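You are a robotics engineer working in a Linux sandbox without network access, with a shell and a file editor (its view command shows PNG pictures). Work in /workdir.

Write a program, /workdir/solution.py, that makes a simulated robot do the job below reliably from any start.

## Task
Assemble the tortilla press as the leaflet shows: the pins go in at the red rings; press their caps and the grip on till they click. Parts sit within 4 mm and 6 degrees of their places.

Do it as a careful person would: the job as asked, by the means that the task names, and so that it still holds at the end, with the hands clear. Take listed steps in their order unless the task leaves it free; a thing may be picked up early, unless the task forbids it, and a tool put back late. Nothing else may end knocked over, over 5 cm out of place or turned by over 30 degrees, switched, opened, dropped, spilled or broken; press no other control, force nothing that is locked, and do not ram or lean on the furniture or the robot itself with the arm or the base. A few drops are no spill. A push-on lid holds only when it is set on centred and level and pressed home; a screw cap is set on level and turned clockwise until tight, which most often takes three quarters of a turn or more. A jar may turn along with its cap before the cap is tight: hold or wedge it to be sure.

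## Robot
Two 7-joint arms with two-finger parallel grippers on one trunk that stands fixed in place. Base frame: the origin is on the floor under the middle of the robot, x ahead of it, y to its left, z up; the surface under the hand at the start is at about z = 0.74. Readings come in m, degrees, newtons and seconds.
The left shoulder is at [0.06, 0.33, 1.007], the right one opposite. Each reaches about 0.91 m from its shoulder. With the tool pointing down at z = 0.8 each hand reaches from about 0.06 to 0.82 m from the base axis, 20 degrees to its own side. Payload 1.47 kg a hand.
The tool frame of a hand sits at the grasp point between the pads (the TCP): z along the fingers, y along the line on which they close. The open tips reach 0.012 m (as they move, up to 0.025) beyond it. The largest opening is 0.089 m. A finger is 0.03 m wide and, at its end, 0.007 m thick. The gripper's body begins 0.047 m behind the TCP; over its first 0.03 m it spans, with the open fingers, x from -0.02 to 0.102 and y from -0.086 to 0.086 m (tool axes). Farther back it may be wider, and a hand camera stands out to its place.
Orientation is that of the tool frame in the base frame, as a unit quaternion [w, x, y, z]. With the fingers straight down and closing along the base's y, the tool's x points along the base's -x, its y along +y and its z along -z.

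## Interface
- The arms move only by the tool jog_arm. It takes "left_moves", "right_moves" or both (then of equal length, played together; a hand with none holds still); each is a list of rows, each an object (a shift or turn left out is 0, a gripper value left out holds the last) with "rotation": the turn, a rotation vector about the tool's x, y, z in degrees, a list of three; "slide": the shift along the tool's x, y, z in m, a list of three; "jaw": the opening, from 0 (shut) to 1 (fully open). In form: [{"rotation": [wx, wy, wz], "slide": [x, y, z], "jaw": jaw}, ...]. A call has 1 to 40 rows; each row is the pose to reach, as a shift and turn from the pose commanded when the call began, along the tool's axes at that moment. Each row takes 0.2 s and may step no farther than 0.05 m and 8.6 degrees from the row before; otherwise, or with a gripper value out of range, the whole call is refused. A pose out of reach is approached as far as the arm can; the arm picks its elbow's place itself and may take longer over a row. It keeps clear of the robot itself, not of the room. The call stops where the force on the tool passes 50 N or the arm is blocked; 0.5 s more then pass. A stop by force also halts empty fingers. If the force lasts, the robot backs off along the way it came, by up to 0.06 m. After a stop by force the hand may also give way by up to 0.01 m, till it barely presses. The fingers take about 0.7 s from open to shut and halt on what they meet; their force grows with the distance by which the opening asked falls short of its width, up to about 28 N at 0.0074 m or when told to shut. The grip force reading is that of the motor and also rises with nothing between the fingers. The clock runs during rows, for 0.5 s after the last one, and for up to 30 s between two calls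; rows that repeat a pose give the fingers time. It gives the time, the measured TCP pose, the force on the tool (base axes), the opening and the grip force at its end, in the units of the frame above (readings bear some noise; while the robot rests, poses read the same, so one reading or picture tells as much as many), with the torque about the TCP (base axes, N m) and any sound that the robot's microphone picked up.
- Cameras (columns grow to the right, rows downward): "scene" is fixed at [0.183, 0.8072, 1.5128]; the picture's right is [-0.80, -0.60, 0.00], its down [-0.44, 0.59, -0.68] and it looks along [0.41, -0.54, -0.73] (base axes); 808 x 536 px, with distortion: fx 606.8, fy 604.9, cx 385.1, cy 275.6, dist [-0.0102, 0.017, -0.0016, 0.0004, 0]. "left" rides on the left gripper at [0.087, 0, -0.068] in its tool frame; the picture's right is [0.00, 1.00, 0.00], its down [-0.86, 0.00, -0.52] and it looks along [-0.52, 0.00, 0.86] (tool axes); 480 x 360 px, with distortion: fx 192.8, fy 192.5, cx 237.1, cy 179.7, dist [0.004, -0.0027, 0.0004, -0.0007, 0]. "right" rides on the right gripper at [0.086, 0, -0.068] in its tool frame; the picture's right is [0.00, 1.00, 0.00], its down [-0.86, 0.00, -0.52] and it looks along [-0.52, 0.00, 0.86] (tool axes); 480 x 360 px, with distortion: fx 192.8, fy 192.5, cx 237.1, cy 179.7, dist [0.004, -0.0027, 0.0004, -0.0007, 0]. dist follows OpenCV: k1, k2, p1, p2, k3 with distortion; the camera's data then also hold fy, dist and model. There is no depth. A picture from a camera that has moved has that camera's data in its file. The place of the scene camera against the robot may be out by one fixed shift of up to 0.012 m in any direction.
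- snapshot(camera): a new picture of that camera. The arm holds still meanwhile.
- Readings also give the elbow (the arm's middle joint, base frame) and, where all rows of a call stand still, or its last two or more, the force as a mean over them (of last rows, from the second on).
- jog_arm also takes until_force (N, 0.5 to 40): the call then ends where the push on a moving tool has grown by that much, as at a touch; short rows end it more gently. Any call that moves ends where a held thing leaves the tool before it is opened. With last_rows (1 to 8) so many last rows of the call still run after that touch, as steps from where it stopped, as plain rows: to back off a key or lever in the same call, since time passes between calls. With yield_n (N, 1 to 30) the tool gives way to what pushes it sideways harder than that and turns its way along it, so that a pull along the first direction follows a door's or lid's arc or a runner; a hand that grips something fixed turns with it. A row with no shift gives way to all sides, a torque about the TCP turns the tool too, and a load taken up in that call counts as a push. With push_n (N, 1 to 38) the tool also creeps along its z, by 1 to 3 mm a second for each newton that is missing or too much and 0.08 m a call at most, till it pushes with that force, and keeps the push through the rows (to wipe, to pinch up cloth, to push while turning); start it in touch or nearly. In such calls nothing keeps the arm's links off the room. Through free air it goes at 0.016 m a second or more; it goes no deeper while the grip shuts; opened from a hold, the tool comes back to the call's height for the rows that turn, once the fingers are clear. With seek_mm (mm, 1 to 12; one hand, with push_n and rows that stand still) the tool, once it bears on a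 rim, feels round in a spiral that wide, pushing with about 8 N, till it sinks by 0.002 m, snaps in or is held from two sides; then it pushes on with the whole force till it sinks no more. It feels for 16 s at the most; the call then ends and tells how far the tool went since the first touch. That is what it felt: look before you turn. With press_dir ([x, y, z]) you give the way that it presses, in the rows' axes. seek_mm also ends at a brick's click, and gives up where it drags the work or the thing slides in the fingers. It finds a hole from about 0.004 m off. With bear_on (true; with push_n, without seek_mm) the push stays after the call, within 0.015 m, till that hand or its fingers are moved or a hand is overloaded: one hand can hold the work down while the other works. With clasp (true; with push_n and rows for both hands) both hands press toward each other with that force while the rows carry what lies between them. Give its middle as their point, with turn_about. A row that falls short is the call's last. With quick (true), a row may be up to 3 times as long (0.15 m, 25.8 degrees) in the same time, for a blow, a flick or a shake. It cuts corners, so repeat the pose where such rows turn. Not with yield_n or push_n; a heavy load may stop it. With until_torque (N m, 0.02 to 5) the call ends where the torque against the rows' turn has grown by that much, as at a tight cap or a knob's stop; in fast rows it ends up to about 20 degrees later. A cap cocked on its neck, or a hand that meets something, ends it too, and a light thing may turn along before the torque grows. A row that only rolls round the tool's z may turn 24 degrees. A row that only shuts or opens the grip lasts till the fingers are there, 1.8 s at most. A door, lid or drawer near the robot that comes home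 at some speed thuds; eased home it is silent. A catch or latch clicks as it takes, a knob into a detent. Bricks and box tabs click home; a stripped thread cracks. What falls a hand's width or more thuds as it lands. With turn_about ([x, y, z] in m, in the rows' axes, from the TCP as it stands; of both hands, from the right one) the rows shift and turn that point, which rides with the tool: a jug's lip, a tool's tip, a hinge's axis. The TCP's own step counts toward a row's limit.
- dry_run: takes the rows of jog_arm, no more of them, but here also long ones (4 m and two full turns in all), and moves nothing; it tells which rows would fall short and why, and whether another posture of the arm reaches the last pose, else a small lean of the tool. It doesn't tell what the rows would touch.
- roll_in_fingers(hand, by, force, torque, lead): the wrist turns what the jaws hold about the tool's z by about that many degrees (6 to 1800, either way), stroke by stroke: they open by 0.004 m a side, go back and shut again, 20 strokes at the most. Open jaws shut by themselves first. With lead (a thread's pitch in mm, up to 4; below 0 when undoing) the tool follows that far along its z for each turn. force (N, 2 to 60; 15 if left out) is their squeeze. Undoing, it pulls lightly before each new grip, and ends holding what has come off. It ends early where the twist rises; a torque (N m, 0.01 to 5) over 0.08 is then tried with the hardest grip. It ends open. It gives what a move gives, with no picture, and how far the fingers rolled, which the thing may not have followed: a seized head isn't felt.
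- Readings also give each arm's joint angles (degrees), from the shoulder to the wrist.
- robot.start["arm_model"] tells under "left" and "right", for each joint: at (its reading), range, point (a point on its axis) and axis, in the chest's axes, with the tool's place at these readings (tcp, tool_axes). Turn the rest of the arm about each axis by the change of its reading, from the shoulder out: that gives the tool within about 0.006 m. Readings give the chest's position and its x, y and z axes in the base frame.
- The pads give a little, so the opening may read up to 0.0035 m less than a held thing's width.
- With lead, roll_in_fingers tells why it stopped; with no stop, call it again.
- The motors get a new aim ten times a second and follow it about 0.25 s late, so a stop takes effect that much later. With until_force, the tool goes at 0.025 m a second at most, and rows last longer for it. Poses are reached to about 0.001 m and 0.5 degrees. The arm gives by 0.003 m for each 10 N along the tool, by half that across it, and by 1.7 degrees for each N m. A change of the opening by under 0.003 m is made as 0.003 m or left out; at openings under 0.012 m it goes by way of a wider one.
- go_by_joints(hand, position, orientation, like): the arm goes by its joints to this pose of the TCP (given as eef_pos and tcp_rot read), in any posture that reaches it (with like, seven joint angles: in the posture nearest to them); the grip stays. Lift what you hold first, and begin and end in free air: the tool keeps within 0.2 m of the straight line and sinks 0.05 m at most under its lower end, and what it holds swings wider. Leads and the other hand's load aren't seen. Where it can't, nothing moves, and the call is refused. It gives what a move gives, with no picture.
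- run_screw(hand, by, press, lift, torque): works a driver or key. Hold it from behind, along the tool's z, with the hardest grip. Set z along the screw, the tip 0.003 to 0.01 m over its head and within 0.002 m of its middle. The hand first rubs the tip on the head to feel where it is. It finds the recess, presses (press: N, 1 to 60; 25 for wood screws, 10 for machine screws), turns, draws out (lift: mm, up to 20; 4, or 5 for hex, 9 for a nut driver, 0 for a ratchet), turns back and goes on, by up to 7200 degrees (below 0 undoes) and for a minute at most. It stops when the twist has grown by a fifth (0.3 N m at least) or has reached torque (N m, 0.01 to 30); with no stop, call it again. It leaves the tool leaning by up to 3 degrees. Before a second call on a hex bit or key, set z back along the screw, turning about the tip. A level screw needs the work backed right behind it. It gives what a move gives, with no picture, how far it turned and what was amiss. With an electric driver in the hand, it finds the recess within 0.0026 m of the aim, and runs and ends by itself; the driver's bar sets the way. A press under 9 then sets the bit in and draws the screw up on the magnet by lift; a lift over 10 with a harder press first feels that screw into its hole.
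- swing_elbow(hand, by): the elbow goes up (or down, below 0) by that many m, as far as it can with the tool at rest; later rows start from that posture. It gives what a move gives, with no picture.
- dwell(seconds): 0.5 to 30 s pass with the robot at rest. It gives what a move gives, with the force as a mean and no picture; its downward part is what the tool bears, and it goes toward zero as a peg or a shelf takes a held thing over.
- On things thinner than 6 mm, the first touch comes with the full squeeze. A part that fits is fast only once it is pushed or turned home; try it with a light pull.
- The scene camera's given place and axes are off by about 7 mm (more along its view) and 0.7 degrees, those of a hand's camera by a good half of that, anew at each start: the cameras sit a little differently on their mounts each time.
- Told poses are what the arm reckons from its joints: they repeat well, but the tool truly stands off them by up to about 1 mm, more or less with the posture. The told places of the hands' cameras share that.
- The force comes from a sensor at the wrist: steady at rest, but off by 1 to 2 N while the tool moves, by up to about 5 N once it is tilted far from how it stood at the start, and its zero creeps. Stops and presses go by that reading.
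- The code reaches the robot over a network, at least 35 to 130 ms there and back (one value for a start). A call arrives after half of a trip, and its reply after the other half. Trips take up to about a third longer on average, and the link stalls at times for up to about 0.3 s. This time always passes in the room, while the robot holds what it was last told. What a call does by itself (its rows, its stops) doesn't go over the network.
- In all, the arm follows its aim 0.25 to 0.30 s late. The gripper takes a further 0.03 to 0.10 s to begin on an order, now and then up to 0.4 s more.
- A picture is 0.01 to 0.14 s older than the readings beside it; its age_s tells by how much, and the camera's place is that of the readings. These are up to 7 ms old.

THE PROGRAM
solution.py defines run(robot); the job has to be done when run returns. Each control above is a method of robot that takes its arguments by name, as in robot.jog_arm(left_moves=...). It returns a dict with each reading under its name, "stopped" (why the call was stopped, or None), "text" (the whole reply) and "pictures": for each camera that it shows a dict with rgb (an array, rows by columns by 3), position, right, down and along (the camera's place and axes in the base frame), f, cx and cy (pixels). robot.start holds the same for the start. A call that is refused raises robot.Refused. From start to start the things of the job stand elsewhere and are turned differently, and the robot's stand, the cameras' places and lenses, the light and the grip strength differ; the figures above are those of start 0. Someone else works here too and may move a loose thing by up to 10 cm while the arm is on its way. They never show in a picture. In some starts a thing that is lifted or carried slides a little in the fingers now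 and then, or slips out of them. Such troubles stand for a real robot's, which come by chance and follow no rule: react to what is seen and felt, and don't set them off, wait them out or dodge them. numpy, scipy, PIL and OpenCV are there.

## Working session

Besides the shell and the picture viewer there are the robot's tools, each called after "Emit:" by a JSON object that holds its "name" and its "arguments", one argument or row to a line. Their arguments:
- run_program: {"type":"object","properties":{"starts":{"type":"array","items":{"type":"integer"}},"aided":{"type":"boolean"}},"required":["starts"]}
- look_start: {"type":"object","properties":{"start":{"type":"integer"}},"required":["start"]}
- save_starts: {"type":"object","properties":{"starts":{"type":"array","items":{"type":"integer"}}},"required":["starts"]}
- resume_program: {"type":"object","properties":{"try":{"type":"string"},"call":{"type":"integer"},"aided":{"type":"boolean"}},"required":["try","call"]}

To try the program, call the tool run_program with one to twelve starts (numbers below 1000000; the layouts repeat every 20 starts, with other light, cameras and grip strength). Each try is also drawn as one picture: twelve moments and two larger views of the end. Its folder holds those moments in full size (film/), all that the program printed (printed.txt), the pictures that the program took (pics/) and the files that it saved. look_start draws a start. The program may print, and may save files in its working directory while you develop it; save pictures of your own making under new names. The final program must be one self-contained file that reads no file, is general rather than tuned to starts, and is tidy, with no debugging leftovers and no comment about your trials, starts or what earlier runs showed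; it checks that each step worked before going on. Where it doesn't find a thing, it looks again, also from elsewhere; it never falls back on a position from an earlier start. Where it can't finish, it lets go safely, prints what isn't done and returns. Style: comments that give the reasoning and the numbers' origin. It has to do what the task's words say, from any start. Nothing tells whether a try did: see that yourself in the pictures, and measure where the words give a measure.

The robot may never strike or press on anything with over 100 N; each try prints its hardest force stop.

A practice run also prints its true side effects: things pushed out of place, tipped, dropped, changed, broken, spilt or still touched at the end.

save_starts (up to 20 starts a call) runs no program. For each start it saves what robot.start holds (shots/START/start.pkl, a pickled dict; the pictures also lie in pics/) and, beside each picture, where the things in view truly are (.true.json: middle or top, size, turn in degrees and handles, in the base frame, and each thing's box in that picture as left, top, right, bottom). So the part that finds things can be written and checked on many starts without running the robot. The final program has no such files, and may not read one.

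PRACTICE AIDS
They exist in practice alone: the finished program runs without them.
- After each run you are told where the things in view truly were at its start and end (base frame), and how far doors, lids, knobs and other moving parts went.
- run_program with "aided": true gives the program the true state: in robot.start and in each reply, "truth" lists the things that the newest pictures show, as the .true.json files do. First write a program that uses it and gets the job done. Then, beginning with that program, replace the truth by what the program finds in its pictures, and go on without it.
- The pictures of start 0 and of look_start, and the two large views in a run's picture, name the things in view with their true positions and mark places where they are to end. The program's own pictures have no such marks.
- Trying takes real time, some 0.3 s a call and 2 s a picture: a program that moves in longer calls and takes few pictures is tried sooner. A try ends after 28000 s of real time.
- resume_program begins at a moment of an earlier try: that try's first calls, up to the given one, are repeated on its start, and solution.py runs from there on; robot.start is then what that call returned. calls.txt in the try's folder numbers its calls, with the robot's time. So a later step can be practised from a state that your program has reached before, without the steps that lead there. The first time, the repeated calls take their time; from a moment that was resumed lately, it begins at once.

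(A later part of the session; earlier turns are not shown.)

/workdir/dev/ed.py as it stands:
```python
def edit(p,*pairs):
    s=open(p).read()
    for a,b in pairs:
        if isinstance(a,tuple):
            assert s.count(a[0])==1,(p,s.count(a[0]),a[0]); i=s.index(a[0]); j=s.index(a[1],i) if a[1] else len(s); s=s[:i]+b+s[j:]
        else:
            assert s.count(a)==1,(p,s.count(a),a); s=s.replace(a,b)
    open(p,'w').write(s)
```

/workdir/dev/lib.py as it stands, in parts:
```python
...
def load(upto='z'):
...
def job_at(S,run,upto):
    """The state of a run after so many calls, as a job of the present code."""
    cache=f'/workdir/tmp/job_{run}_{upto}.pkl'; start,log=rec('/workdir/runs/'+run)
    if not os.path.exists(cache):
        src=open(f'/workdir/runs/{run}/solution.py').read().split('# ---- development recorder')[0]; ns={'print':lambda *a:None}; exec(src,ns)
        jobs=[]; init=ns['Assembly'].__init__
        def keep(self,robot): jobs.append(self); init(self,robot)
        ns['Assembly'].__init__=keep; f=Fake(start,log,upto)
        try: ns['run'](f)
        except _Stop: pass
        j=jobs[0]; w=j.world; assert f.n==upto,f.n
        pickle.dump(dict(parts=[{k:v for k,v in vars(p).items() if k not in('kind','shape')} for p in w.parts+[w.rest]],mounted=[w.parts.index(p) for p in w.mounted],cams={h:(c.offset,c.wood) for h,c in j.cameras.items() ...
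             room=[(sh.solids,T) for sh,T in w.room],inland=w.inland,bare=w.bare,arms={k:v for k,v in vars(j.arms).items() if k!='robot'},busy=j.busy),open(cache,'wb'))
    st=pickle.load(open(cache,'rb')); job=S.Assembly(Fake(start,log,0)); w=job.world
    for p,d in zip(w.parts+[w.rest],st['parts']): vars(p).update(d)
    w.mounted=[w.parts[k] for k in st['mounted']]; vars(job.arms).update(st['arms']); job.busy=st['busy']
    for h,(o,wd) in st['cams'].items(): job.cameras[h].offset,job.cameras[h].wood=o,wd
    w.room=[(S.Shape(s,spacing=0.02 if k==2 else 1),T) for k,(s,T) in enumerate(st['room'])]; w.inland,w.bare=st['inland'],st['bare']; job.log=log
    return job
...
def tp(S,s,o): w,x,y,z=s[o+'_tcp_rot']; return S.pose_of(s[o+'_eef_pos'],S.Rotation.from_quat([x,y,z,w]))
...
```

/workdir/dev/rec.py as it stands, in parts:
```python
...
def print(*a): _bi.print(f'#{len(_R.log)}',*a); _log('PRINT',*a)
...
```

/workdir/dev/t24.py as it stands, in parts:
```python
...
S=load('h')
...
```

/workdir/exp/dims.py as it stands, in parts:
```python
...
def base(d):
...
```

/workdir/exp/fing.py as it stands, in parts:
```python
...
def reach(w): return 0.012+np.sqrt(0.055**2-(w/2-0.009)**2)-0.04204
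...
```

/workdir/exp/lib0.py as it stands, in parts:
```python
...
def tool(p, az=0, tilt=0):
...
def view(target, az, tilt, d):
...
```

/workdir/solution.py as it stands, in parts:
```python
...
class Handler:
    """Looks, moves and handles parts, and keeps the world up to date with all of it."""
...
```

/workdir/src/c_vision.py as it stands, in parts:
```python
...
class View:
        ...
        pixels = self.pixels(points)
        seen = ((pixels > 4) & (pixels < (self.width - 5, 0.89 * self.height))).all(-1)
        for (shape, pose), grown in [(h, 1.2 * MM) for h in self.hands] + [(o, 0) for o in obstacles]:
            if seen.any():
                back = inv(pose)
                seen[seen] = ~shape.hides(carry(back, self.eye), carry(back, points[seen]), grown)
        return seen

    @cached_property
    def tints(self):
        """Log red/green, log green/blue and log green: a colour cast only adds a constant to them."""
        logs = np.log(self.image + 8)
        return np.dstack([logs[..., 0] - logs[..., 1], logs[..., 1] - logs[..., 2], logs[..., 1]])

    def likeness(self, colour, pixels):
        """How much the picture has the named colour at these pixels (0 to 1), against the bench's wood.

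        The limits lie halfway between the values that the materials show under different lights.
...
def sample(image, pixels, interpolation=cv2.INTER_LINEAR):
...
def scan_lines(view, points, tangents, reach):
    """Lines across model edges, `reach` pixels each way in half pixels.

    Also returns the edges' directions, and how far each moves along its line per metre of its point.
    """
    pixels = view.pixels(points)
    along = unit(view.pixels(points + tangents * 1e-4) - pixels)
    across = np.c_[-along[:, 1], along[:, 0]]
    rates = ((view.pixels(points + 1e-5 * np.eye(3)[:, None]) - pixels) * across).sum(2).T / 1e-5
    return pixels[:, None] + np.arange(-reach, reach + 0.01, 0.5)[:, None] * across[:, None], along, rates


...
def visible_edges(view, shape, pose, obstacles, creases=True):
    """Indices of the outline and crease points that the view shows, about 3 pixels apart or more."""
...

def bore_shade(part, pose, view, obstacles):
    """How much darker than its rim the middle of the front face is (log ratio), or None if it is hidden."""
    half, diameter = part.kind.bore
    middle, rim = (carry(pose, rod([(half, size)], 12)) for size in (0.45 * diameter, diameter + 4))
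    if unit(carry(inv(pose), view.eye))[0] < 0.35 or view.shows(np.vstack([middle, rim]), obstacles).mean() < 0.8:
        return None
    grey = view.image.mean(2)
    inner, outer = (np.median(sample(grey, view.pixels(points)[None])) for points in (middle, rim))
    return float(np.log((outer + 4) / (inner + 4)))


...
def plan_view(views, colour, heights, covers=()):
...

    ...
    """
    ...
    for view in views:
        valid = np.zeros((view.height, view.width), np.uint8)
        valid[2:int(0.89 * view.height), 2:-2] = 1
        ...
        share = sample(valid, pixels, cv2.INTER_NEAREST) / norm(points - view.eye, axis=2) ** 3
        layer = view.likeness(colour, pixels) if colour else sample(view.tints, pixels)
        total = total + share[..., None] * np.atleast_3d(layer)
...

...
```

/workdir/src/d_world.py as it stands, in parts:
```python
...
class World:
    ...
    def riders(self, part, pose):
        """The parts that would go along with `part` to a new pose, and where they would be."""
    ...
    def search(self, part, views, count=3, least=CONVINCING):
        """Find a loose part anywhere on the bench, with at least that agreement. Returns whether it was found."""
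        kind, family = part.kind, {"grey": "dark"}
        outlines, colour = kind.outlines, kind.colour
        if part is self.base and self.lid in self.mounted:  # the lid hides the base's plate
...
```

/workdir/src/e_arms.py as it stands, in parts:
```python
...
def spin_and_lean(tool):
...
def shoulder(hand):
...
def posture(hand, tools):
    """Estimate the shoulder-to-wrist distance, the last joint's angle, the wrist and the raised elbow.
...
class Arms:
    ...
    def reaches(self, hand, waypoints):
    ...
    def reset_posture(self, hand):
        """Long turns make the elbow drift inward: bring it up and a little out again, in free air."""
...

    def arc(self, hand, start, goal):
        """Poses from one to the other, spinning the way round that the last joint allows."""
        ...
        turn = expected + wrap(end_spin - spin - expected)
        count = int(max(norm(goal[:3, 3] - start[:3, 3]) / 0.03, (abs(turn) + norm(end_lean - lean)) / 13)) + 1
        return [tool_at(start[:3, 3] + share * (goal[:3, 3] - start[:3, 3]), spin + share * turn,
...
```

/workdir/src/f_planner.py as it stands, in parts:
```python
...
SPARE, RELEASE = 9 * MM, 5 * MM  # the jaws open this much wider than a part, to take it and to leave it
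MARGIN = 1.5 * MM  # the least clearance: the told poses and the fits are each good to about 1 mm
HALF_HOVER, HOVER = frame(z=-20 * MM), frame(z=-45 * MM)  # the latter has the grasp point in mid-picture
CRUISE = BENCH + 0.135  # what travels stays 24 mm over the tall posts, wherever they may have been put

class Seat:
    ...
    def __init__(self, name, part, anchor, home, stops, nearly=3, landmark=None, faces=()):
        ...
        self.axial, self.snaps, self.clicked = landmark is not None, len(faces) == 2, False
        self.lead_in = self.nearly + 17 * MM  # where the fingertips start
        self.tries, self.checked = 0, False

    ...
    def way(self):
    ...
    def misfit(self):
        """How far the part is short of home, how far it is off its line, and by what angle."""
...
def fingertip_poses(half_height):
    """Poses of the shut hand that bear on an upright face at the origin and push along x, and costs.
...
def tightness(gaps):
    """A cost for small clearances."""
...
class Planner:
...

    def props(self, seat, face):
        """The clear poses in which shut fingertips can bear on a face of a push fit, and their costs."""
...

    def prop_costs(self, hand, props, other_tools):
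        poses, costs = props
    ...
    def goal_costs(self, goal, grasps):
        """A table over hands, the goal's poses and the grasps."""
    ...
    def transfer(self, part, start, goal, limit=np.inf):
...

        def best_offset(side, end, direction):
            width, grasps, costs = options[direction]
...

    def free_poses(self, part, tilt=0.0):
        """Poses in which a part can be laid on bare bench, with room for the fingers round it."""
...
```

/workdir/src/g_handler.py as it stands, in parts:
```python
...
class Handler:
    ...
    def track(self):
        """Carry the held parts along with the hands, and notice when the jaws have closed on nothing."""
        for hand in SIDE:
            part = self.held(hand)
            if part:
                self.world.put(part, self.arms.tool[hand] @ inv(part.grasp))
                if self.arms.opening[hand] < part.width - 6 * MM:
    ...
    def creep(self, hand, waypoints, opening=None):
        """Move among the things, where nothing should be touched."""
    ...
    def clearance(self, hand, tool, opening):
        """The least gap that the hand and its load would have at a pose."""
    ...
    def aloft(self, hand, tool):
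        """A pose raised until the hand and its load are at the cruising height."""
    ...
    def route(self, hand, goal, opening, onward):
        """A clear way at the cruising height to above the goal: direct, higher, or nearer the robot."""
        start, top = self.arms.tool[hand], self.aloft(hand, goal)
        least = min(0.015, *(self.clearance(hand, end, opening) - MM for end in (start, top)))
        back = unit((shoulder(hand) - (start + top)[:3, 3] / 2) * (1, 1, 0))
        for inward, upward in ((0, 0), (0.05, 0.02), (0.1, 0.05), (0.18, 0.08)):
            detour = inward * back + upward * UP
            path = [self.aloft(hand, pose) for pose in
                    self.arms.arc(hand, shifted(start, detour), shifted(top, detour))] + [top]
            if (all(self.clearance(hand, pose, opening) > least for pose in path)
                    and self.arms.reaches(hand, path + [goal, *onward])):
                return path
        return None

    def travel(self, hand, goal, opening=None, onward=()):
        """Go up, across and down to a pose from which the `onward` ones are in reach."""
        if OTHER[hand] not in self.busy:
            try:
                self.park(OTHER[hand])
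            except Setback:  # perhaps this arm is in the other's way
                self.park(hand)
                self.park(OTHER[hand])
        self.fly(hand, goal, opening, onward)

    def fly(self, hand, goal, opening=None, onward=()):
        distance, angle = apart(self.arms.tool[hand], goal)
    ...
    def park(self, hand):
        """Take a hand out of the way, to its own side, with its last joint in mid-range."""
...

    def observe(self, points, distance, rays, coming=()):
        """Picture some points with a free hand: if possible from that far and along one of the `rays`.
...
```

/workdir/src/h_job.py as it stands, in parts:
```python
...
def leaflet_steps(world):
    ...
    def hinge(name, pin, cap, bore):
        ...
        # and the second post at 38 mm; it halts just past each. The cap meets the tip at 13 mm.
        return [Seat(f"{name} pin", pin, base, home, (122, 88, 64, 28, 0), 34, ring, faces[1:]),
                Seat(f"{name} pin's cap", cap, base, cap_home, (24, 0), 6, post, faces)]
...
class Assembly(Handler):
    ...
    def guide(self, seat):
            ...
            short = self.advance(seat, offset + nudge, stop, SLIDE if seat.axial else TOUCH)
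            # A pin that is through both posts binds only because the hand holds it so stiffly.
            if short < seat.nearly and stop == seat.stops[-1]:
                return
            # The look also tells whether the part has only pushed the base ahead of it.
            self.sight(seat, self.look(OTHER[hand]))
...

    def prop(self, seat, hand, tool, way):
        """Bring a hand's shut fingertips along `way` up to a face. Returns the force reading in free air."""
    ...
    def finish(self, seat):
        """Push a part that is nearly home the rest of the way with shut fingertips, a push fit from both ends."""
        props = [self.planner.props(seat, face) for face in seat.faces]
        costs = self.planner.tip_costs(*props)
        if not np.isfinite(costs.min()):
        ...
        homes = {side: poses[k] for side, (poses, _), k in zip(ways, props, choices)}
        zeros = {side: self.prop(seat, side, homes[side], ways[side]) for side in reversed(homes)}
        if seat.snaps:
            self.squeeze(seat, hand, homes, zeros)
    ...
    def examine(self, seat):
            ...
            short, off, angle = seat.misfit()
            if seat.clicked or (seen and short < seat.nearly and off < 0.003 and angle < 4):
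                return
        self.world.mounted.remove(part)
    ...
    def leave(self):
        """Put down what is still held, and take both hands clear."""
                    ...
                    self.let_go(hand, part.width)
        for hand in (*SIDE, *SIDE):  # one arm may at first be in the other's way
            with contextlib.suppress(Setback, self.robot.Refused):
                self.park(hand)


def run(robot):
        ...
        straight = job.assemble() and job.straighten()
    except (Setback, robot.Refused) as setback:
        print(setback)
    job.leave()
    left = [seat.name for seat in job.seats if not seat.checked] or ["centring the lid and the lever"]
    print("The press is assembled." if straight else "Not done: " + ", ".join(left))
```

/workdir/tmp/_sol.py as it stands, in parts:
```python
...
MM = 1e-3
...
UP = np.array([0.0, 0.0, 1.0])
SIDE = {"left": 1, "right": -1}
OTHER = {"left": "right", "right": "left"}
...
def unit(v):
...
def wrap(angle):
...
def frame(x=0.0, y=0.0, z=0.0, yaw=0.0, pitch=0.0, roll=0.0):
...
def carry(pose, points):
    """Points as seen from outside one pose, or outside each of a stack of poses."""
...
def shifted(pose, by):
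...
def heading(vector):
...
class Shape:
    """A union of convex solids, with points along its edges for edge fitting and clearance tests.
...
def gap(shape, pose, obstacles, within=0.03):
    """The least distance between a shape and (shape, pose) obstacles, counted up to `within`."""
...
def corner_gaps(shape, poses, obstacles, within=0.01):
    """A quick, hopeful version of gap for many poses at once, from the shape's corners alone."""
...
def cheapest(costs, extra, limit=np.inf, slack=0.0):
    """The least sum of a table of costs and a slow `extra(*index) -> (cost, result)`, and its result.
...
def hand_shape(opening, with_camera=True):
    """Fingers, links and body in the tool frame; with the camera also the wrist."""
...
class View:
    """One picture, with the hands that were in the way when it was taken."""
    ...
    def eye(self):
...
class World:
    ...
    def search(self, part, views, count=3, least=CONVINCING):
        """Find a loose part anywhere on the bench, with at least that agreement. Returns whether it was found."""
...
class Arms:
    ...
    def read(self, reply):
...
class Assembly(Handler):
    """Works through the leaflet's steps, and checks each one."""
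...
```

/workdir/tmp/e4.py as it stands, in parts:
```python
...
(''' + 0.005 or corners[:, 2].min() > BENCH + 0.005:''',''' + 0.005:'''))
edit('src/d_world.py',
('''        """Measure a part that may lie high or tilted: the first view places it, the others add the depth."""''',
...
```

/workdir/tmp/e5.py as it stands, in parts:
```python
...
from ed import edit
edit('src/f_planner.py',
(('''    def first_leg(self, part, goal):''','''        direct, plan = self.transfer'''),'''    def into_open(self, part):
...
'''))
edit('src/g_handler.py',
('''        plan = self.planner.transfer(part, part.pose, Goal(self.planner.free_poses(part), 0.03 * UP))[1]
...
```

```bash
cd /workdir && cat > tmp/e1.py <<'E'
import sys; sys.path.insert(0,'dev')
from ed import edit
edit('src/e_arms.py',
(('    def arc(self, hand, start, goal):','        count = int(max(norm(goal'),'''    def arc(self, hand, start, goal, contrary=False):
        """Poses from one to the other, spinning the way round that suits the last joint, or the contrary one."""
        (spin, lean), (end_spin, end_lean) = spin_and_lean(start), spin_and_lean(goal)
        expected = SIDE[hand] * (posture(hand, goal)[1] - self.roll[hand])
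        turn = expected + wrap(end_spin - spin - expected)
        turn -= 360 * np.sign(turn) * contrary
'''))
edit('src/g_handler.py',
(('        """A clear way at the cruising height','    def fly('),'''        """A clear way at the cruising height to above the goal: direct, higher, or nearer the robot.

        A wrist that has been stretched out straight may have turned over; it then has to spin the contrary way.
        """
        start, top = self.arms.tool[hand], self.aloft(hand, goal)
        least = min(0.015, *(self.clearance(hand, end, opening) - MM for end in (start, top)))
        back = unit((shoulder(hand) - (start + top)[:3, 3] / 2) * (1, 1, 0))
        turned_over = abs(self.arms.roll[hand] - posture(hand, start)[1]) > 30
        for contrary in (False, True)[:1 + turned_over]:
            for inward, upward in ((0, 0), (0.05, 0.02), (0.1, 0.05), (0.18, 0.08)):
                ends = (shifted(end, inward * back + upward * UP) for end in (start, top))
                path = [self.aloft(hand, pose) for pose in self.arms.arc(hand, *ends, contrary)] + [top]
                if (all(self.clearance(hand, pose, opening) > least for pose in path)
                        and self.arms.reaches(hand, path + [goal, *onward])):
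                    return path
        return None

    def travel(self, hand, goal, opening=None, onward=()):
        """Go up, across and down to a pose from which the `onward` ones are in reach."""
        if OTHER[hand] not in self.busy:
            self.clear_away(OTHER[hand])
        self.fly(hand, goal, opening, onward)

'''),
('''    def observe(self, points''','''    def clear_away(self, hand):
        """Park a hand, even if the other arm is in its way or one of its joints is wound to the end."""
        with contextlib.suppress(Setback):
            return self.park(hand)
        with contextlib.suppress(Setback):
            self.park(OTHER[hand])
            return self.park(hand)
        # Going by the joints, the tool may sink by 50 mm.
        self.creep(hand, [shifted(self.aloft(hand, self.arms.tool[hand]), 0.07 * UP)])
        self.arms.reset_posture(hand)
        return self.park(hand)

    def observe(self, points'''))
edit('src/d_world.py',
('''        kind, family = part.kind, {"grey": "dark"}
''','''        if not views:
            return False
        kind, family = part.kind, {"grey": "dark"}
'''))
edit('src/f_planner.py',
('''        self.lead_in = self.nearly + 17 * MM  # where the fingertips start
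''',''),
('''CRUISE = ''','''LEAD_IN = 23 * MM  # fingertips that are to bear on a face start this far from it
CRUISE = '''),
(('    def props(self, seat, face):','    def prop_costs('),'''    def props(self, seat, face, short=0.0):
        """The clear poses in which shut fingertips can push a face home from `short` of it, and their costs."""
        _, pose, half_height = face
        pose = self.world.base.pose @ pose
        poses, costs = fingertip_poses(half_height)
        obstacles = self.world.obstacles(*(part for part, _, _ in seat.faces))
        gaps = [min(gap(hand_shape(0), pose @ frame(-back) @ tips, obstacles, 0.01)
                    for back in (0, short, short + LEAD_IN)) for tips in poses]
        return pose @ poses, costs + tightness(np.array(gaps))

'''),
(('        def best_offset(side, end, direction):','    def free_poses('),'''        def leaving(width, pose):
            """Tests, as (hand's shape, part's pose, way back, obstacles), for the open hand's way to or from it."""
            around = obstacles + [(rider.shape, at) for rider, at in self.world.riders(part, pose).items()]
            return [(hand_shape(width), pose, back, around) for back in (np.eye(4), HALF_HOVER, HOVER)]

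        def best_offset(direction, tests):
            width, grasps, costs = options[direction]
            tests = tests + [(hand_shape(width + 14 * MM), np.eye(4), np.eye(4), [(part.shape, np.eye(4))])]
            tests += [] if part.hand else leaving(width + SPARE, start)
            hoped = np.where(np.isfinite(costs), 0.0, np.inf)
            for shape, pose, back, things in tests:
                able = np.isfinite(hoped)
                hoped[able] = np.maximum(hoped[able], tightness(corner_gaps(shape, pose @ grasps[able] @ back, things)))

            def exactly(k):
                least = min(gap(shape, pose @ grasps[k] @ back, things, 0.006) for shape, pose, back, things in tests)
                return tightness(least) - hoped[k], grasps[k]

            return cheapest(costs + hoped, exactly, slack=0.2)

        @lru_cache(maxsize=None)
        def can_take(direction):
            return best_offset(direction, [])[1] is not None

        def outcome(side, end, direction):
            if not can_take(direction):
                return np.inf, None
            width, end = options[direction][0], goal.poses[end]
            run_in = [(hand_shape(width), shifted(end, k * goal.run_in), np.eye(4), obstacles) for k in (0, 0.5, 1)]
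            # To let go the hand needs no margin, since a light touch does no harm then.
            cost, grasp = best_offset(direction, run_in + leaving(width + RELEASE - 2 * MARGIN, end))
            return cost, (list(SIDE)[side], grasp, width, end)

        return cheapest(taking[:, None] + self.goal_costs(goal, typical), outcome, limit, slack=0.6)

'''))
edit('src/h_job.py',
('(122, 88, 64, 28, 0), 34, ring','(122, 88, 64, 28, 0), 42, ring'),
('''            # A pin that is through both posts binds only because the hand holds it so stiffly.
            if short < seat.nearly and stop == seat.stops[-1]:
                return
''','''            # So near home a pin halts only as the hand holds it too stiffly, or a finger rubs on the lid.
            if short < seat.nearly and (stop == seat.stops[-1] or short > stop + 3 * MM):
                return
'''),
(('    def prop(self, seat, hand, tool, way):','        zero = '),'''    def prop(self, seat, hand, tool, way, short=0.0):
        """Bring a hand's shut fingertips along `way` up to a face. Returns the force reading in free air."""
        self.travel(hand, shifted(tool, -(short + LEAD_IN) * way), 0, [shifted(tool, 0.005 * way)])
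'''),
('''        props = [self.planner.props(seat, face) for face in seat.faces]
''','''        shorts = max(0, seat.misfit()[0]), 0
        props = [self.planner.props(seat, face, short) for face, short in zip(seat.faces, shorts)]
'''),
('''        zeros = {side: self.prop(seat, side, homes[side], ways[side]) for side in reversed(homes)}
''','''        zeros = {side: self.prop(seat, side, homes[side], ways[side], shorts[side != hand]) for side in reversed(homes)}
'''),
('''            if seat.clicked or (seen and short < seat.nearly and off < 0.003 and angle < 4):
''','''            # A part on its line may have come out a little as the fingers let go.
            if seat.clicked or (seen and short < seat.nearly * (1.5 if seat.axial else 1) and off < 0.003 and angle < 4):
'''),
('''        for hand in (*SIDE, *SIDE):  # one arm may at first be in the other's way
            with contextlib.suppress(Setback, self.robot.Refused):
                self.park(hand)
''','''        for hand in SIDE:
            with contextlib.suppress(Setback, self.robot.Refused):
                self.clear_away(hand)
'''),
('''    except (Setback, robot.Refused) as setback:
        print(setback)
    job.leave()
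''','''    except Exception as trouble:  # whatever it is, the hands must end empty and clear
        print(f"stopped: {trouble!r}")
    job.leave()
'''))
E
python tmp/e1.py && grep -n "lead_in" src/*.py dev/*.py; dev/build.sh dev; cat dev/t36.py; ls runs | grep -E "^01[34]"; for d in runs/013* runs/014*; do echo == $d; head -30 $d/printed.txt | cut -c1-100; done
```

```text
2391 solution.py
# plan-only simulation of the whole job, with perturbations
import sys; sys.path.insert(0,'dev')
from t24 import *
seed=int(sys.argv[1])
for run in sorted(os.path.basename(d) for a in sys.argv[2:] for d in glob.glob(f'runs/{a}*')):
    job=job_state(run,0); w=job.world; P=job.planner; t=time.time(); rng=np.random.default_rng(seed*1000+int(run.split('start')[1]))
    if any(p.pose is None for p in w.parts): print(run,'incomplete'); continue
    if seed%2:
        for grp in (w.pins,w.caps): grp[0].pose,grp[1].pose=grp[1].pose,grp[0].pose
    n=int(run.split('start')[1])
    for p in (w.lid,w.lever,w.grip,*w.caps):
        p.pose=true_way(S,p,n); p.front_known=True
    w.base.pose=S.shifted(w.base.pose,np.r_[rng.normal(0,.001,2),0])
    o=f'{run[-7:]} {(w.base.pose[:2,3]*1000).round()}'
    for seat in job.seats:
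        part=seat.part
        plan=P.better_station([s for s in job.seats if s.axial and not s.checked],1.6)
        if plan: o+=f' <{((plan[3]-w.base.pose)[:2,3]*1000).round()}>'; w.put(w.base,S.shifted(plan[3],np.r_[rng.normal(0,.002,2),0]))
        goal=P.goal_for(seat); o+=' |'
        for k in range(4):
            plan,final=P.first_leg(part,goal)
            if plan is None: o+=' NOWAY!!'+seat.name; break
            if final: o+=f' {plan[0][0]}{P.transfer(part,part.pose,goal)[0]:.1f}'; break
            o+=f' {plan[0][0]}>'; part.pose=S.shifted(plan[3],np.r_[rng.normal(0,.001,2),0])@S.frame(yaw=rng.normal(0,2))
        else: o+=' LOOP!!'
        part.pose=plan[3] if plan else seat.anchor.pose@seat.home
        if plan and seat.snaps:
            c=P.prop_costs(S.OTHER[plan[0]],P.props(seat,seat.faces[1]),seat.target()@plan[1]).min(); o+=f' p{c:.1f}'+'!!'*(not np.isfinite(c))
        if seat.axial:
            c=P.tip_costs(*[P.props(seat,f) for f in seat.faces]).min(); o+=f' f{c:.1f}'+'!!'*(not np.isfinite(c))
        else: part.pose=seat.target()@S.frame(*rng.uniform(-.0018,.0018,2),0,rng.uniform(-.7,.7))
        if part in w.pins:
            e=job.seats[job.seats.index(seat)-1]; e.part.pose=e.target()@S.frame(rng.uniform(-.002,.002),rng.uniform(-.0006,.0006),0,rng.uniform(-.7,.7))
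        w.mounted.append(part); seat.checked=True
    print(o,f'{time.time()-t:.0f}s',flush=True)
013_start54
013_start57
013_start58
013_start60
013_start61
013_start62
013_start63
013_start65
014_start54
014_start57
014_start58
014_start62
014_start63
014_start64
== runs/013_start54
#39 lid: the lid slipped out of the fingers
#99 DROP pin carry 0.92 [503.0, 208.0, 887.0]
#101 lid's pin: the pin slipped out of the fingers
#122 lid's pin: there is no way to take the pin
#150 lid's pin: there is no way to take the pin
#150 lid's pin: there is no way to take the pin
#150 lid's pin: there is no way to take the pin
#178 lid's pin: there is no way to take the pin
#178 lid's pin: there is no way to take the pin
#178 lid's pin: there is no way to take the pin
#181 Not done: lid's pin, lid's pin's cap, lever, lever's pin, lever's pin's cap, grip
#181 calls 181 real 594 cpu 90
== runs/013_start57
#78 DROP pin lift [559.0, -174.0, 805.0]
#80 lid's pin: the pin slipped out of the fingers
#174 DROP cap carry 0.74 [670.0, -168.0, 886.0]
#176 lid's pin's cap: the cap slipped out of the fingers
#269 DROP lever lift [620.0, 16.0, 799.0]
#271 lever: the lever slipped out of the fingers
#292 lever: there is no way to take the lever
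#315 lever: there is no way to take the lever
#315 lever: there is no way to take the lever
#315 lever: there is no way to take the lever
#339 lever: there is no way to take the lever
#339 lever: there is no way to take the lever
#339 lever: there is no way to take the lever
#343 Not done: lever, lever's pin, lever's pin's cap, grip
#343 calls 343 real 1128 cpu 71
== runs/013_start58
#68 DROP pin lift [547.0, -197.0, 825.0]
#70 lid's pin: the pin slipped out of the fingers
#173 DROP cap carry 0.24 [684.0, -92.0, 885.0]
#175 lid's pin's cap: the cap slipped out of the fingers
#263 DROP lever carry 0.39 [610.0, 55.0, 875.0]
#265 lever: the lever slipped out of the fingers
#302 lever: the lever is not where it was
#346 lever: the lever is not where it was
#369 lever: the lever is not where it was
#392 lever: the lever is not where it was
#453 lever: the lever is not to be found
#507 lever: there is no way to take the lever
#507 lever: there is no way to take the lever
#511 Not done: lever, lever's pin, lever's pin's cap, grip
#511 calls 511 real 1372 cpu 97
== runs/013_start60
#190 DROP lever carry 0.62 [620.0, 153.0, 876.0]
#192 lever: the lever slipped out of the fingers
#226 lever: the lever is not where it was
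#284 lever: the lever is not to be found
#361 lever: the lever is not to be found
#407 lever: the lever is not where it was
#478 lever: the lever is not where it was
#500 lever: the lever is not where it was
#512 lever: the lever has moved
#517 Not done: lever, lever's pin, lever's pin's cap, grip
#517 calls 517 real 1437 cpu 114
== runs/013_start61
#40 DROP lid carry 0.77 [573.0, 171.0, 874.0]
#42 lid: the lid slipped out of the fingers
#69 lid: the lid is not to be found
#124 lid: the lid is not to be found
#155 lid: the lid is not to be found
#186 lid: the lid is not to be found
#241 lid: the lid is not to be found
#272 lid: the lid is not to be found
#303 lid: the lid is not to be found
#306 Not done: lid, lid's pin, lid's pin's cap, lever, lever's pin, lever's pin's cap, grip
#306 calls 306 real 842 cpu 114
== runs/013_start62
#39 DROP lid lift [667.0, 409.0, 803.0]
#41 lid: the lid slipped out of the fingers
#96 DROP pin lift [549.0, -141.0, 847.0]
#98 lid's pin: the pin slipped out of the fingers
#122 lid's pin: the pin has moved
#160 lid's pin: the pin has moved
#166 lid's pin: the pin has moved
#172 lid's pin: the pin has moved
#265 DROP cap lift [703.0, -78.0, 868.0]
#267 lid's pin's cap: the cap slipped out of the fingers
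#291 lid's pin's cap: there is no way to take the cap
#316 lid's pin's cap: there is no way to take the cap
#316 lid's pin's cap: there is no way to take the cap
#316 lid's pin's cap: there is no way to take the cap
#342 lid's pin's cap: there is no way to take the cap
#342 lid's pin's cap: there is no way to take the cap
#342 lid's pin's cap: there is no way to take the cap
#346 Not done: lid's pin's cap, lever, lever's pin, lever's pin's cap, grip
#346 calls 346 real 1146 cpu 173
== runs/013_start63
#67 DROP pin lift [477.0, -238.0, 808.0]
#69 lid's pin: the pin slipped out of the fingers
#146 DROP cap carry 0.30 [723.0, -108.0, 885.0]
#148 lid's pin's cap: the cap slipped out of the fingers
#170 lid's pin's cap: there is no way to take the cap
#196 lid's pin's cap: there is no way to take the cap
#196 lid's pin's cap: there is no way to take the cap
#196 lid's pin's cap: there is no way to take the cap
#222 lid's pin's cap: there is no way to take the cap
#222 lid's pin's cap: there is no way to take the cap
#222 lid's pin's cap: there is no way to take the cap
#226 Not done: lid's pin's cap, lever, lever's pin, lever's pin's cap, grip
#226 calls 226 real 753 cpu 107
== runs/013_start65
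#51 DROP lid lift [574.0, 550.0, 817.0]
#53 lid: the lid slipped out of the fingers
#105 DROP pin lift [494.0, -34.0, 874.0]
#107 lid's pin: the pin slipped out of the fingers
#262 DROP lever lift [736.0, 115.0, 823.0]
#264 lever: the lever slipped out of the fingers
#332 DROP pin lift [548.0, -38.0, 835.0]
#334 lever's pin: the pin slipped out of the fingers
#432 DROP cap carry 0.85 [504.0, 278.0, 885.0]
#434 lever's pin's cap: the cap slipped out of the fingers
#513 DROP grip carry 0.47 [749.0, 142.0, 889.0]
#515 grip: the grip slipped out of the fingers
#605 The press is assembled.
#605 calls 605 real 1984 cpu 113
== runs/014_start54
#135 DROP cap carry 0.86 [511.0, 93.0, 887.0]
#137 lid's pin's cap: the cap slipped out of the fingers
#215 DROP lever lift [712.0, 9.0, 858.0]
#217 lever: the lever slipped out of the fingers
#293 DROP pin lift [490.0, -142.0, 829.0]
#295 lever's pin: the pin slipped out of the fingers
#403 DROP cap lift [624.0, -63.0, 869.0]
#405 lever's pin's cap: the cap slipped out of the fingers
#494 DROP grip lift [702.0, -70.0, 823.0]
#496 grip: the grip slipped out of the fingers
#526 grip: the grip has moved
#601 The press is assembled.
#601 calls 601 real 1882 cpu 58
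== runs/014_start57
#82 DROP pin carry 0.78 [658.0, 53.0, 886.0]
#84 lid's pin: the pin slipped out of the fingers
#261 DROP cap carry 0.39 [672.0, -17.0, 886.0]
#263 lid's pin's cap: the cap slipped out of the fingers
#391 DROP pin carry 0.64 [468.0, 9.0, 887.0]
#393 lever's pin: the pin slipped out of the fingers
#441 lever's pin: there is no way to take the pin
#469 lever's pin: there is no way to take the pin
#469 lever's pin: there is no way to take the pin
#469 lever's pin: there is no way to take the pin
#493 lever's pin: there is no way to take the pin
#493 lever's pin: there is no way to take the pin
#493 lever's pin: there is no way to take the pin
#496 Not done: lever's pin, lever's pin's cap, grip
#496 calls 496 real 1431 cpu 81
== runs/014_start58
#56 lid's pin: there is no way to take the pin
#56 lid's pin: there is no way to take the pin
#97 lid's pin: there is no way to take the pin
#97 lid's pin: there is no way to take the pin
#97 lid's pin: there is no way to take the pin
#137 DROP pin carry 0.67 [641.0, 8.0, 887.0]
#139 lid's pin: the pin slipped out of the fingers
#231 lid's pin: there is no way to take the pin
#231 lid's pin: there is no way to take the pin
#235 Not done: lid's pin, lid's pin's cap, lever, lever's pin, lever's pin's cap, grip
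#235 calls 235 real 722 cpu 89
== runs/014_start62
#41 DROP lid lift [666.0, 410.0, 802.0]
#43 lid: the lid slipped out of the fingers
#99 DROP pin lift [548.0, -140.0, 848.0]
#101 lid's pin: the pin slipped out of the fingers
#186 DROP cap lift [702.0, -78.0, 868.0]
#188 lid's pin's cap: the cap slipped out of the fingers
#286 DROP lever carry 0.40 [612.0, 65.0, 876.0]
#288 lever: the lever slipped out of the fingers
#356 DROP pin lift [495.0, -129.0, 848.0]
#358 lever's pin: the pin slipped out of the fingers
#432 DROP cap lift [845.0, -135.0, 797.0]
#434 lever's pin's cap: the cap slipped out of the fingers
#468 lever's pin's cap: there is no way to take the cap
#493 lever's pin's cap: there is no way to take the cap
#493 lever's pin's cap: there is no way to take the cap
#493 lever's pin's cap: there is no way to take the cap
#518 lever's pin's cap: there is no way to take the cap
#518 lever's pin's cap: there is no way to take the cap
#518 lever's pin's cap: there is no way to take the cap
#522 Not done: lever's pin's cap, grip
#522 calls 522 real 1553 cpu 157
== runs/014_start63
#66 DROP pin lift [477.0, -237.0, 808.0]
#68 lid's pin: the pin slipped out of the fingers
#160 DROP cap carry 0.30 [723.0, -108.0, 886.0]
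#162 lid's pin's cap: the cap slipped out of the fingers
#262 DROP lever lift [659.0, -118.0, 791.0]
#264 lever: the lever slipped out of the fingers
#319 DROP pin lift [530.0, -234.0, 842.0]
#321 lever's pin: the pin slipped out of the fingers
#406 DROP cap carry 0.23 [648.0, -178.0, 885.0]
#408 lever's pin's cap: the cap slipped out of the fingers
#456 lever's pin's cap: the cap is not where it was
#597 lever's pin's cap: the cap is not where it was
#623 lever's pin's cap: the cap is not where it was
#683 lever's pin's cap: the cap is not where it was
#799 lever's pin's cap: the cap was not where it had been
#888 lever's pin's cap: the cap is not where it was
#914 lever's pin's cap: the cap is not where it was
#918 Not done: lever's pin's cap, grip
#918 calls 918 real 2986 cpu 260
== runs/014_start64
#124 DROP cap carry 0.20 [663.0, -109.0, 886.0]
#126 lid's pin's cap: the cap slipped out of the fingers
#152 lid's pin's cap: there is no way to take the cap
#175 lid's pin's cap: there is no way to take the cap
#175 lid's pin's cap: there is no way to take the cap
#175 lid's pin's cap: there is no way to take the cap
#199 lid's pin's cap: there is no way to take the cap
#199 lid's pin's cap: there is no way to take the cap
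#199 lid's pin's cap: there is no way to take the cap
#203 Not done: lid's pin's cap, lever, lever's pin, lever's pin's cap, grip
#203 calls 203 real 657 cpu 76
```

```bash
cd /workdir && for r in 015_start74 013_start58 013_start60 013_start61 013_start57 014_start62 015_start79 011_start47 012_start54 012_start59 013_start54 013_start65 014_start54 014_start63; do echo "== $r"; awk '/(lever|lid) slipped/{on=1;c=0; print} on&&/ snap /{printf "%s ", $2; c++; if(c>=6){on=0; print ""}}' runs/$r/log.txt; echo; done 2>&1 | grep -v '^$'; cat dev/show.py; du -sh runs tmp; df -h /workdir | tail -1
```

```text
== 015_start74
PRINT lever: the lever slipped out of the fingers
204 207 210 214 219 224 
== 013_start58
PRINT lever: the lever slipped out of the fingers
267 271 276 280 284 288 
== 013_start60
PRINT lever: the lever slipped out of the fingers
195 198 203 208 211 214 
== 013_start61
PRINT lid: the lid slipped out of the fingers
45 48 51 54 57 63 
== 013_start57
PRINT lever: the lever slipped out of the fingers
275 279 284 288 292 297 
== 014_start62
PRINT lid: the lid slipped out of the fingers
47 50 54 59 63 68 
PRINT lever: the lever slipped out of the fingers
291 295 300 308 313 321 
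== 015_start79
PRINT lever: the lever slipped out of the fingers
184 188 193 201 206 214 
== 011_start47
PRINT lid: the lid slipped out of the fingers
40 44 PRINT lid: the lid slipped out of the fingers
52 55 58 64 67 70 
== 012_start54
== 012_start59
PRINT lever: the lever slipped out of the fingers
181 185 190 199 201 204 
== 013_start54
PRINT lid: the lid slipped out of the fingers
43 46 51 57 61 65 
== 013_start65
PRINT lid: the lid slipped out of the fingers
57 60 64 69 73 77 
PRINT lever: the lever slipped out of the fingers
268 271 275 280 286 291 
== 014_start54
PRINT lever: the lever slipped out of the fingers
221 225 230 236 241 246 
== 014_start63
PRINT lever: the lever slipped out of the fingers
268 272 276 281 286 291 
# show.py run_dir scale cols n[@x0,y0,x1,y1] ... : snapshots by call number, with the fits made on them
import sys; sys.path.insert(0,'dev')
from lib import *
S=load('h'); globals().update({k:v for k,v in vars(S).items() if not k.startswith('__')})
d=sys.argv[1]; sc=float(sys.argv[2]); cols=int(sys.argv[3]); s,log=rec(d); fits=pickle.load(open(d+'/fits.pkl','rb')); w=World(); shapes={p.name:p.shape for p in w.parts+[w.rest]}
ims=[]
for a in sys.argv[4:]:
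    raw=a.endswith('r'); a=a.rstrip('r'); n=int(a.split('@')[0]); name,k,r=log[n-1]; c=k['camera']
    last=[x[2] for x in log[:n] if x[0]=='jog_arm'][-1]; cam=Camera(); v=View(r['pictures'][c],cam,last[c+'_width']); th={}
    v.image=r['pictures'][c]['rgb'].astype(np.float32)
    for m,ns,offs,pn,score,T,g in fits:
        if n in ns and m<=n+0:
            cam.offset=offs[ns.index(n)]
            if pn not in th or score>th[pn][0]-0.08*0: th[pn]=(score,T)
    im=overlay(S,v,[] if raw else [(shapes[p],T) for p,(q,T) in th.items()],sc)
    if '@' in a: x0,y0,x1,y1=(int(float(q)*sc) for q in a.split('@')[1].split(',')); im=im[y0:y1,x0:x1].copy()
    cv2.putText(im,f'{n} '+' '.join(f'{p} {q:.2f}' for p,(q,T) in th.items()),(4,14),0,0.5,(0,255,0),1); ims.append(im)
h=max(i.shape[0] for i in ims); wd=max(i.shape[1] for i in ims)
ims=[np.pad(i,((0,h-i.shape[0]),(0,wd-i.shape[1]),(0,0))) for i in ims]; ims+=[ims[0]*0]*(-len(ims)%cols)
cv2.imwrite('tmp/a.png',np.vstack([np.hstack(ims[k:k+cols]) for k in range(0,len(ims),cols)]))
3.1G	runs
773M	tmp
/dev/vda        252G  5.7G   76G   7% /
```

```bash
cd /workdir && cat > dev/t39.py <<'E'
# cache the cases of a fallen lid or lever: state, last pose and views
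import sys,re; sys.path.insert(0,'dev')
from t24 import *
def cases(run):
    L=open(f'runs/{run}/log.txt').read().split('\n'); out=[]
    for i,l in enumerate(L):
        m=re.search(r'the (lever|lid) slipped',l)
        if not m: continue
        call=[x for x in L[:i] if x.strip().startswith('#') and ' jog' in x][-1]; n=int(call.split()[1]); hand='left' if ' L [' in call else 'right'
        snaps=[]
        for x in L[i+1:]:
            if ' snap ' in x: snaps.append(int(x.split()[1]))
            if 'PICK' in x or len(snaps)>=5: break
        out.append((run,m.group(1),n,hand,snaps))
    return out
def load_case(name):
    c=pickle.load(open(f'tmp/fall/{name}.pkl','rb'))
    class R: start=c['start']
    job=S.Assembly(R); w=job.world; st=c['st']
    for p,d in zip(w.parts+[w.rest],st['parts']): vars(p).update(d)
    w.mounted=[w.parts[k] for k in st['mounted']]
    for h,(o,wd) in st['cams'].items(): job.cameras[h].offset,job.cameras[h].wood=o,wd
    w.room=[(S.Shape(s,spacing=0.02 if k==2 else 1),T) for k,(s,T) in enumerate(st['room'])]; w.inland,w.bare=st['inland'],st['bare']
    part=getattr(w,c['part']); part.pose=None; part.hand=None; part.fallen=True; part.last_pose=c['last']
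    return job,part,[S.View(p,job.cameras[h],o,(S.hand_shape(o2),T)) for p,h,o,o2,T in c['views']]
if __name__=='__main__':
    os.makedirs('tmp/fall',exist_ok=True)
    for run in sys.argv[1:]:
        for run,pn,n,hand,snaps in cases(run):
            if os.path.exists(f'tmp/fall/{run}_{n}.pkl'): continue
            job=job_at(S,run,n); st=pickle.load(open(f'tmp/job_{run}_{n}.pkl','rb')); part=getattr(job.world,pn)
            last=tp(S,job.log[n-1][2],hand)@np.linalg.inv(part.grasp); views=[]
            for k in snaps:
                _,kw,r=job.log[k-1]; c=kw['camera']; l=[x[2] for x in job.log[:k] if x[0] in('jog_arm','go_by_joints','swing_elbow') and not isinstance(x[2],str)][-1]; o=S.OTHER[c]
                views.append((r['pictures'][c],c,l[c+'_width'],l[o+'_width'],tp(S,l,o)))
            pickle.dump(dict(start=job.robot.start,st=st,part=pn,last=last,views=views),open(f'tmp/fall/{run}_{n}.pkl','wb')); print(run,pn,n,snaps,(last[:3,3]*1000).round(),flush=True)
E
(python dev/t39.py 015_start74 013_start58 013_start60 013_start61 013_start57 014_start62 > tmp/o1.txt 2>&1 &) ; python dev/t39.py 015_start79 011_start47 012_start59 013_start54 013_start65 014_start54 014_start63 2>&1 | tail -20; sleep 45; cat tmp/o1.txt
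```

```text
015_start79 lever 180 [184, 188, 193, 201, 206] [636. -45. 806.]
011_start47 lid 36 [40] [621. 482. 832.]
011_start47 lid 47 [52, 55, 58, 64, 67] [624. 482. 775.]
012_start59 lever 177 [181, 185] [635. -44. 825.]
013_start54 lid 39 [43, 46, 51, 57, 61] [576. 447. 815.]
013_start65 lid 53 [57, 60, 64, 69, 73] [574. 550. 817.]
Traceback (most recent call last):
  File "/workdir/dev/t39.py", line 31, in <module>
    job=job_at(S,run,n); st=pickle.load(open(f'tmp/job_{run}_{n}.pkl','rb')); part=getattr(job.world,pn)
  File "/workdir/dev/lib.py", line 59, in job_at
    j=jobs[0]; w=j.world; assert f.n==upto,f.n
                                 ^^^^^^^^^
AssertionError: 56
015_start74 lever 201 [204, 207, 210, 214, 219] [653. 176. 877.]
Traceback (most recent call last):
  File "/workdir/dev/t39.py", line 31, in <module>
    job=job_at(S,run,n); st=pickle.load(open(f'tmp/job_{run}_{n}.pkl','rb')); part=getattr(job.world,pn)
  File "/workdir/dev/lib.py", line 59, in job_at
    j=jobs[0]; w=j.world; assert f.n==upto,f.n
                                 ^^^^^^^^^
AssertionError: 73
```

```bash
cd /workdir && python - <<'E'
import sys; sys.path.insert(0,'dev')
from ed import edit
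edit('dev/lib.py',("ns={'print':lambda *a:None}; exec(src,ns)\n","ns={'print':lambda *a:None}; exec(src,ns)\n        full=open(f'/workdir/runs/{run}/solution.py').read()\n        if '_pick=Handler.pick' in full: exec(full[full.index('_pick=Handler.pick'):],ns)\n"))
E
rm -f tmp/fall/013_start65*; (python dev/t39.py 013_start58 013_start60 013_start61 013_start57  > tmp/o1.txt 2>&1 &) ; python dev/t39.py 013_start65 014_start54 014_start63 014_start62 2>&1 | tail -20; sleep 5; cat tmp/o1.txt
```

```text
013_start65 lid 53 [57, 60, 64, 69, 73] [574. 550. 817.]
013_start65 lever 264 [268, 271, 275, 280, 286] [736. 115. 823.]
014_start54 lever 217 [221, 225, 230, 236, 241] [712.   9. 858.]
014_start63 lever 264 [268, 272, 276, 281, 286] [ 659. -118.  791.]
014_start62 lid 43 [47, 50, 54, 59, 63] [667. 409. 802.]
014_start62 lever 288 [291, 295, 300, 308, 313] [612.  65. 876.]
013_start58 lever 265 [267, 271, 276, 280, 284] [610.  55. 875.]
013_start60 lever 192 [195, 198, 203, 208, 211] [620. 153. 876.]
013_start61 lid 42 [45, 48, 51, 54, 57] [573. 171. 874.]
013_start57 lever 271 [275, 279, 284, 288, 292] [621.  16. 800.]
```

```bash
cd /workdir && cat > tmp/e2.py <<'E'
import sys; sys.path.insert(0,'dev')
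from ed import edit
edit('src/c_vision.py',
('''    @cached_property
    def tints(self):''','''    def uncovered(self, covers=()):
        """A mask of the picture without the hands and the (shape, pose) `covers`."""
        mask = np.zeros((self.height, self.width), np.uint8)
        mask[2:int(0.89 * self.height), 2:-2] = 1
        for shape, pose in self.hands + list(covers):
            for solid in shape.solids:
                corners = carry(pose, solid)
                if carry(inv(self.pose), corners)[:, 2].min() > 0.01:
                    cv2.fillConvexPoly(mask, cv2.convexHull(self.pixels(corners).astype(np.int32)), 0)
        return cv2.erode(mask, np.ones((5, 5), np.uint8))

    @cached_property
    def tints(self):'''),
(('        valid = np.zeros((view.height','        layer = view.likeness'),'''        pixels = view.pixels(points)
        share = sample(view.uncovered(covers), pixels, cv2.INTER_NEAREST) / norm(points - view.eye, axis=2) ** 3
'''),
('''def bore_shade(''','''class StrayEdges:
    """The edges in a view that none of the known things accounts for, sorted into 12 directions."""

    def __init__(self, view, things):
        self.view = view
        image = cv2.GaussianBlur(view.image, (0, 0), 0.7)
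        dx, dy = cv2.Sobel(image, -1, 1, 0), cv2.Sobel(image, -1, 0, 1)
        # Sobel gives 8 times the slope: these limits keep the creases of a wooden part and drop its grain.
        edges = cv2.Canny(dx.astype(np.int16), dy.astype(np.int16), 16, 32, L2gradient=True)
        doubled = cv2.GaussianBlur(np.dstack([(dy * dy - dx * dx).sum(2), -2 * (dx * dy).sum(2)]), (0, 0), 1.5)
        rows, columns = np.nonzero(edges * view.uncovered())
        found = np.array([(heading(doubled[rows, columns]) / 30).round().astype(int) % 12, rows, columns])
        known = [self.cells(shape, pose, visible_edges(view, shape, pose, things)) for shape, pose in things]
        found = found[:, self.distances(np.hstack(known))[tuple(found)] > 3.5]
        self.nearest = np.where(view.uncovered(), self.distances(found), np.nan)

    def cells(self, shape, poses, index):
        """Direction, row and column of a shape's edge points."""
        pixels, ahead = (self.view.pixels(carry(poses, shape.points[index] + step * shape.tangents[index]))
                         for step in (0, MM))
        return np.array([(heading(ahead - pixels) / 15).round() % 12,
                         np.clip(pixels[..., 1], 0, self.view.height - 1).round(),
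                         np.clip(pixels[..., 0], 0, self.view.width - 1).round()], int)

    def distances(self, cells):
        """For each direction and pixel, how far it is to one of the cells with that direction or the next."""
        free = np.ones((12, self.view.height, self.view.width), np.uint8)
        free[tuple(cells)] = 0
        free &= np.roll(free, 1, axis=0) & np.roll(free, -1, axis=0)
        return np.array([cv2.distanceTransform(layer, cv2.DIST_L2, 3) for layer in free])

    def support(self, shape, poses, blur):
        """For a stack of poses, the share of a shape's edges that have a stray one within about `blur` pixels."""
        index = np.flatnonzero(shape.rank < 80 / len(shape.rank))
        eyes = carry(inv(poses), self.view.eye[None])[:, 0]
        a, b = (eyes @ normals[index].T > (shape.points * normals).sum(1)[index]
                for normals in (shape.normal_a, shape.normal_b))
        weights = ((a != b) | (a & shape.sharp[index])) * shape.lengths[index]
        hits = np.exp(-(self.nearest[tuple(self.cells(shape, poses, index))] / blur) ** 2)
        return (np.nan_to_num(hits, nan=0.15) * weights).sum(1) / weights.sum(1)  # what is hidden counts as chance


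def bore_shade('''))
E
python tmp/e2.py; cat > dev/t40.py <<'E'
import sys; sys.path.insert(0,'dev')
from t39 import *
job,part,views=load_case(sys.argv[1]); w=job.world; ims=[]
for v in views[:4]:
    e=S.StrayEdges(v,w.things(part)); im=v.image[...,::-1].astype(np.uint8).copy(); m=np.nanmin(np.nan_to_num(e.nearest,nan=9),0)==0; im[m]=(255,0,0); ims.append(cv2.resize(im,None,fx=1.4,fy=1.4))
ims+=[ims[0]*0]*(4-len(ims))
cv2.imwrite('tmp/a.png',np.vstack([np.hstack(ims[:2]),np.hstack(ims[2:])]))
E
python dev/t40.py 015_start74_201
```

```text
(no output)
```

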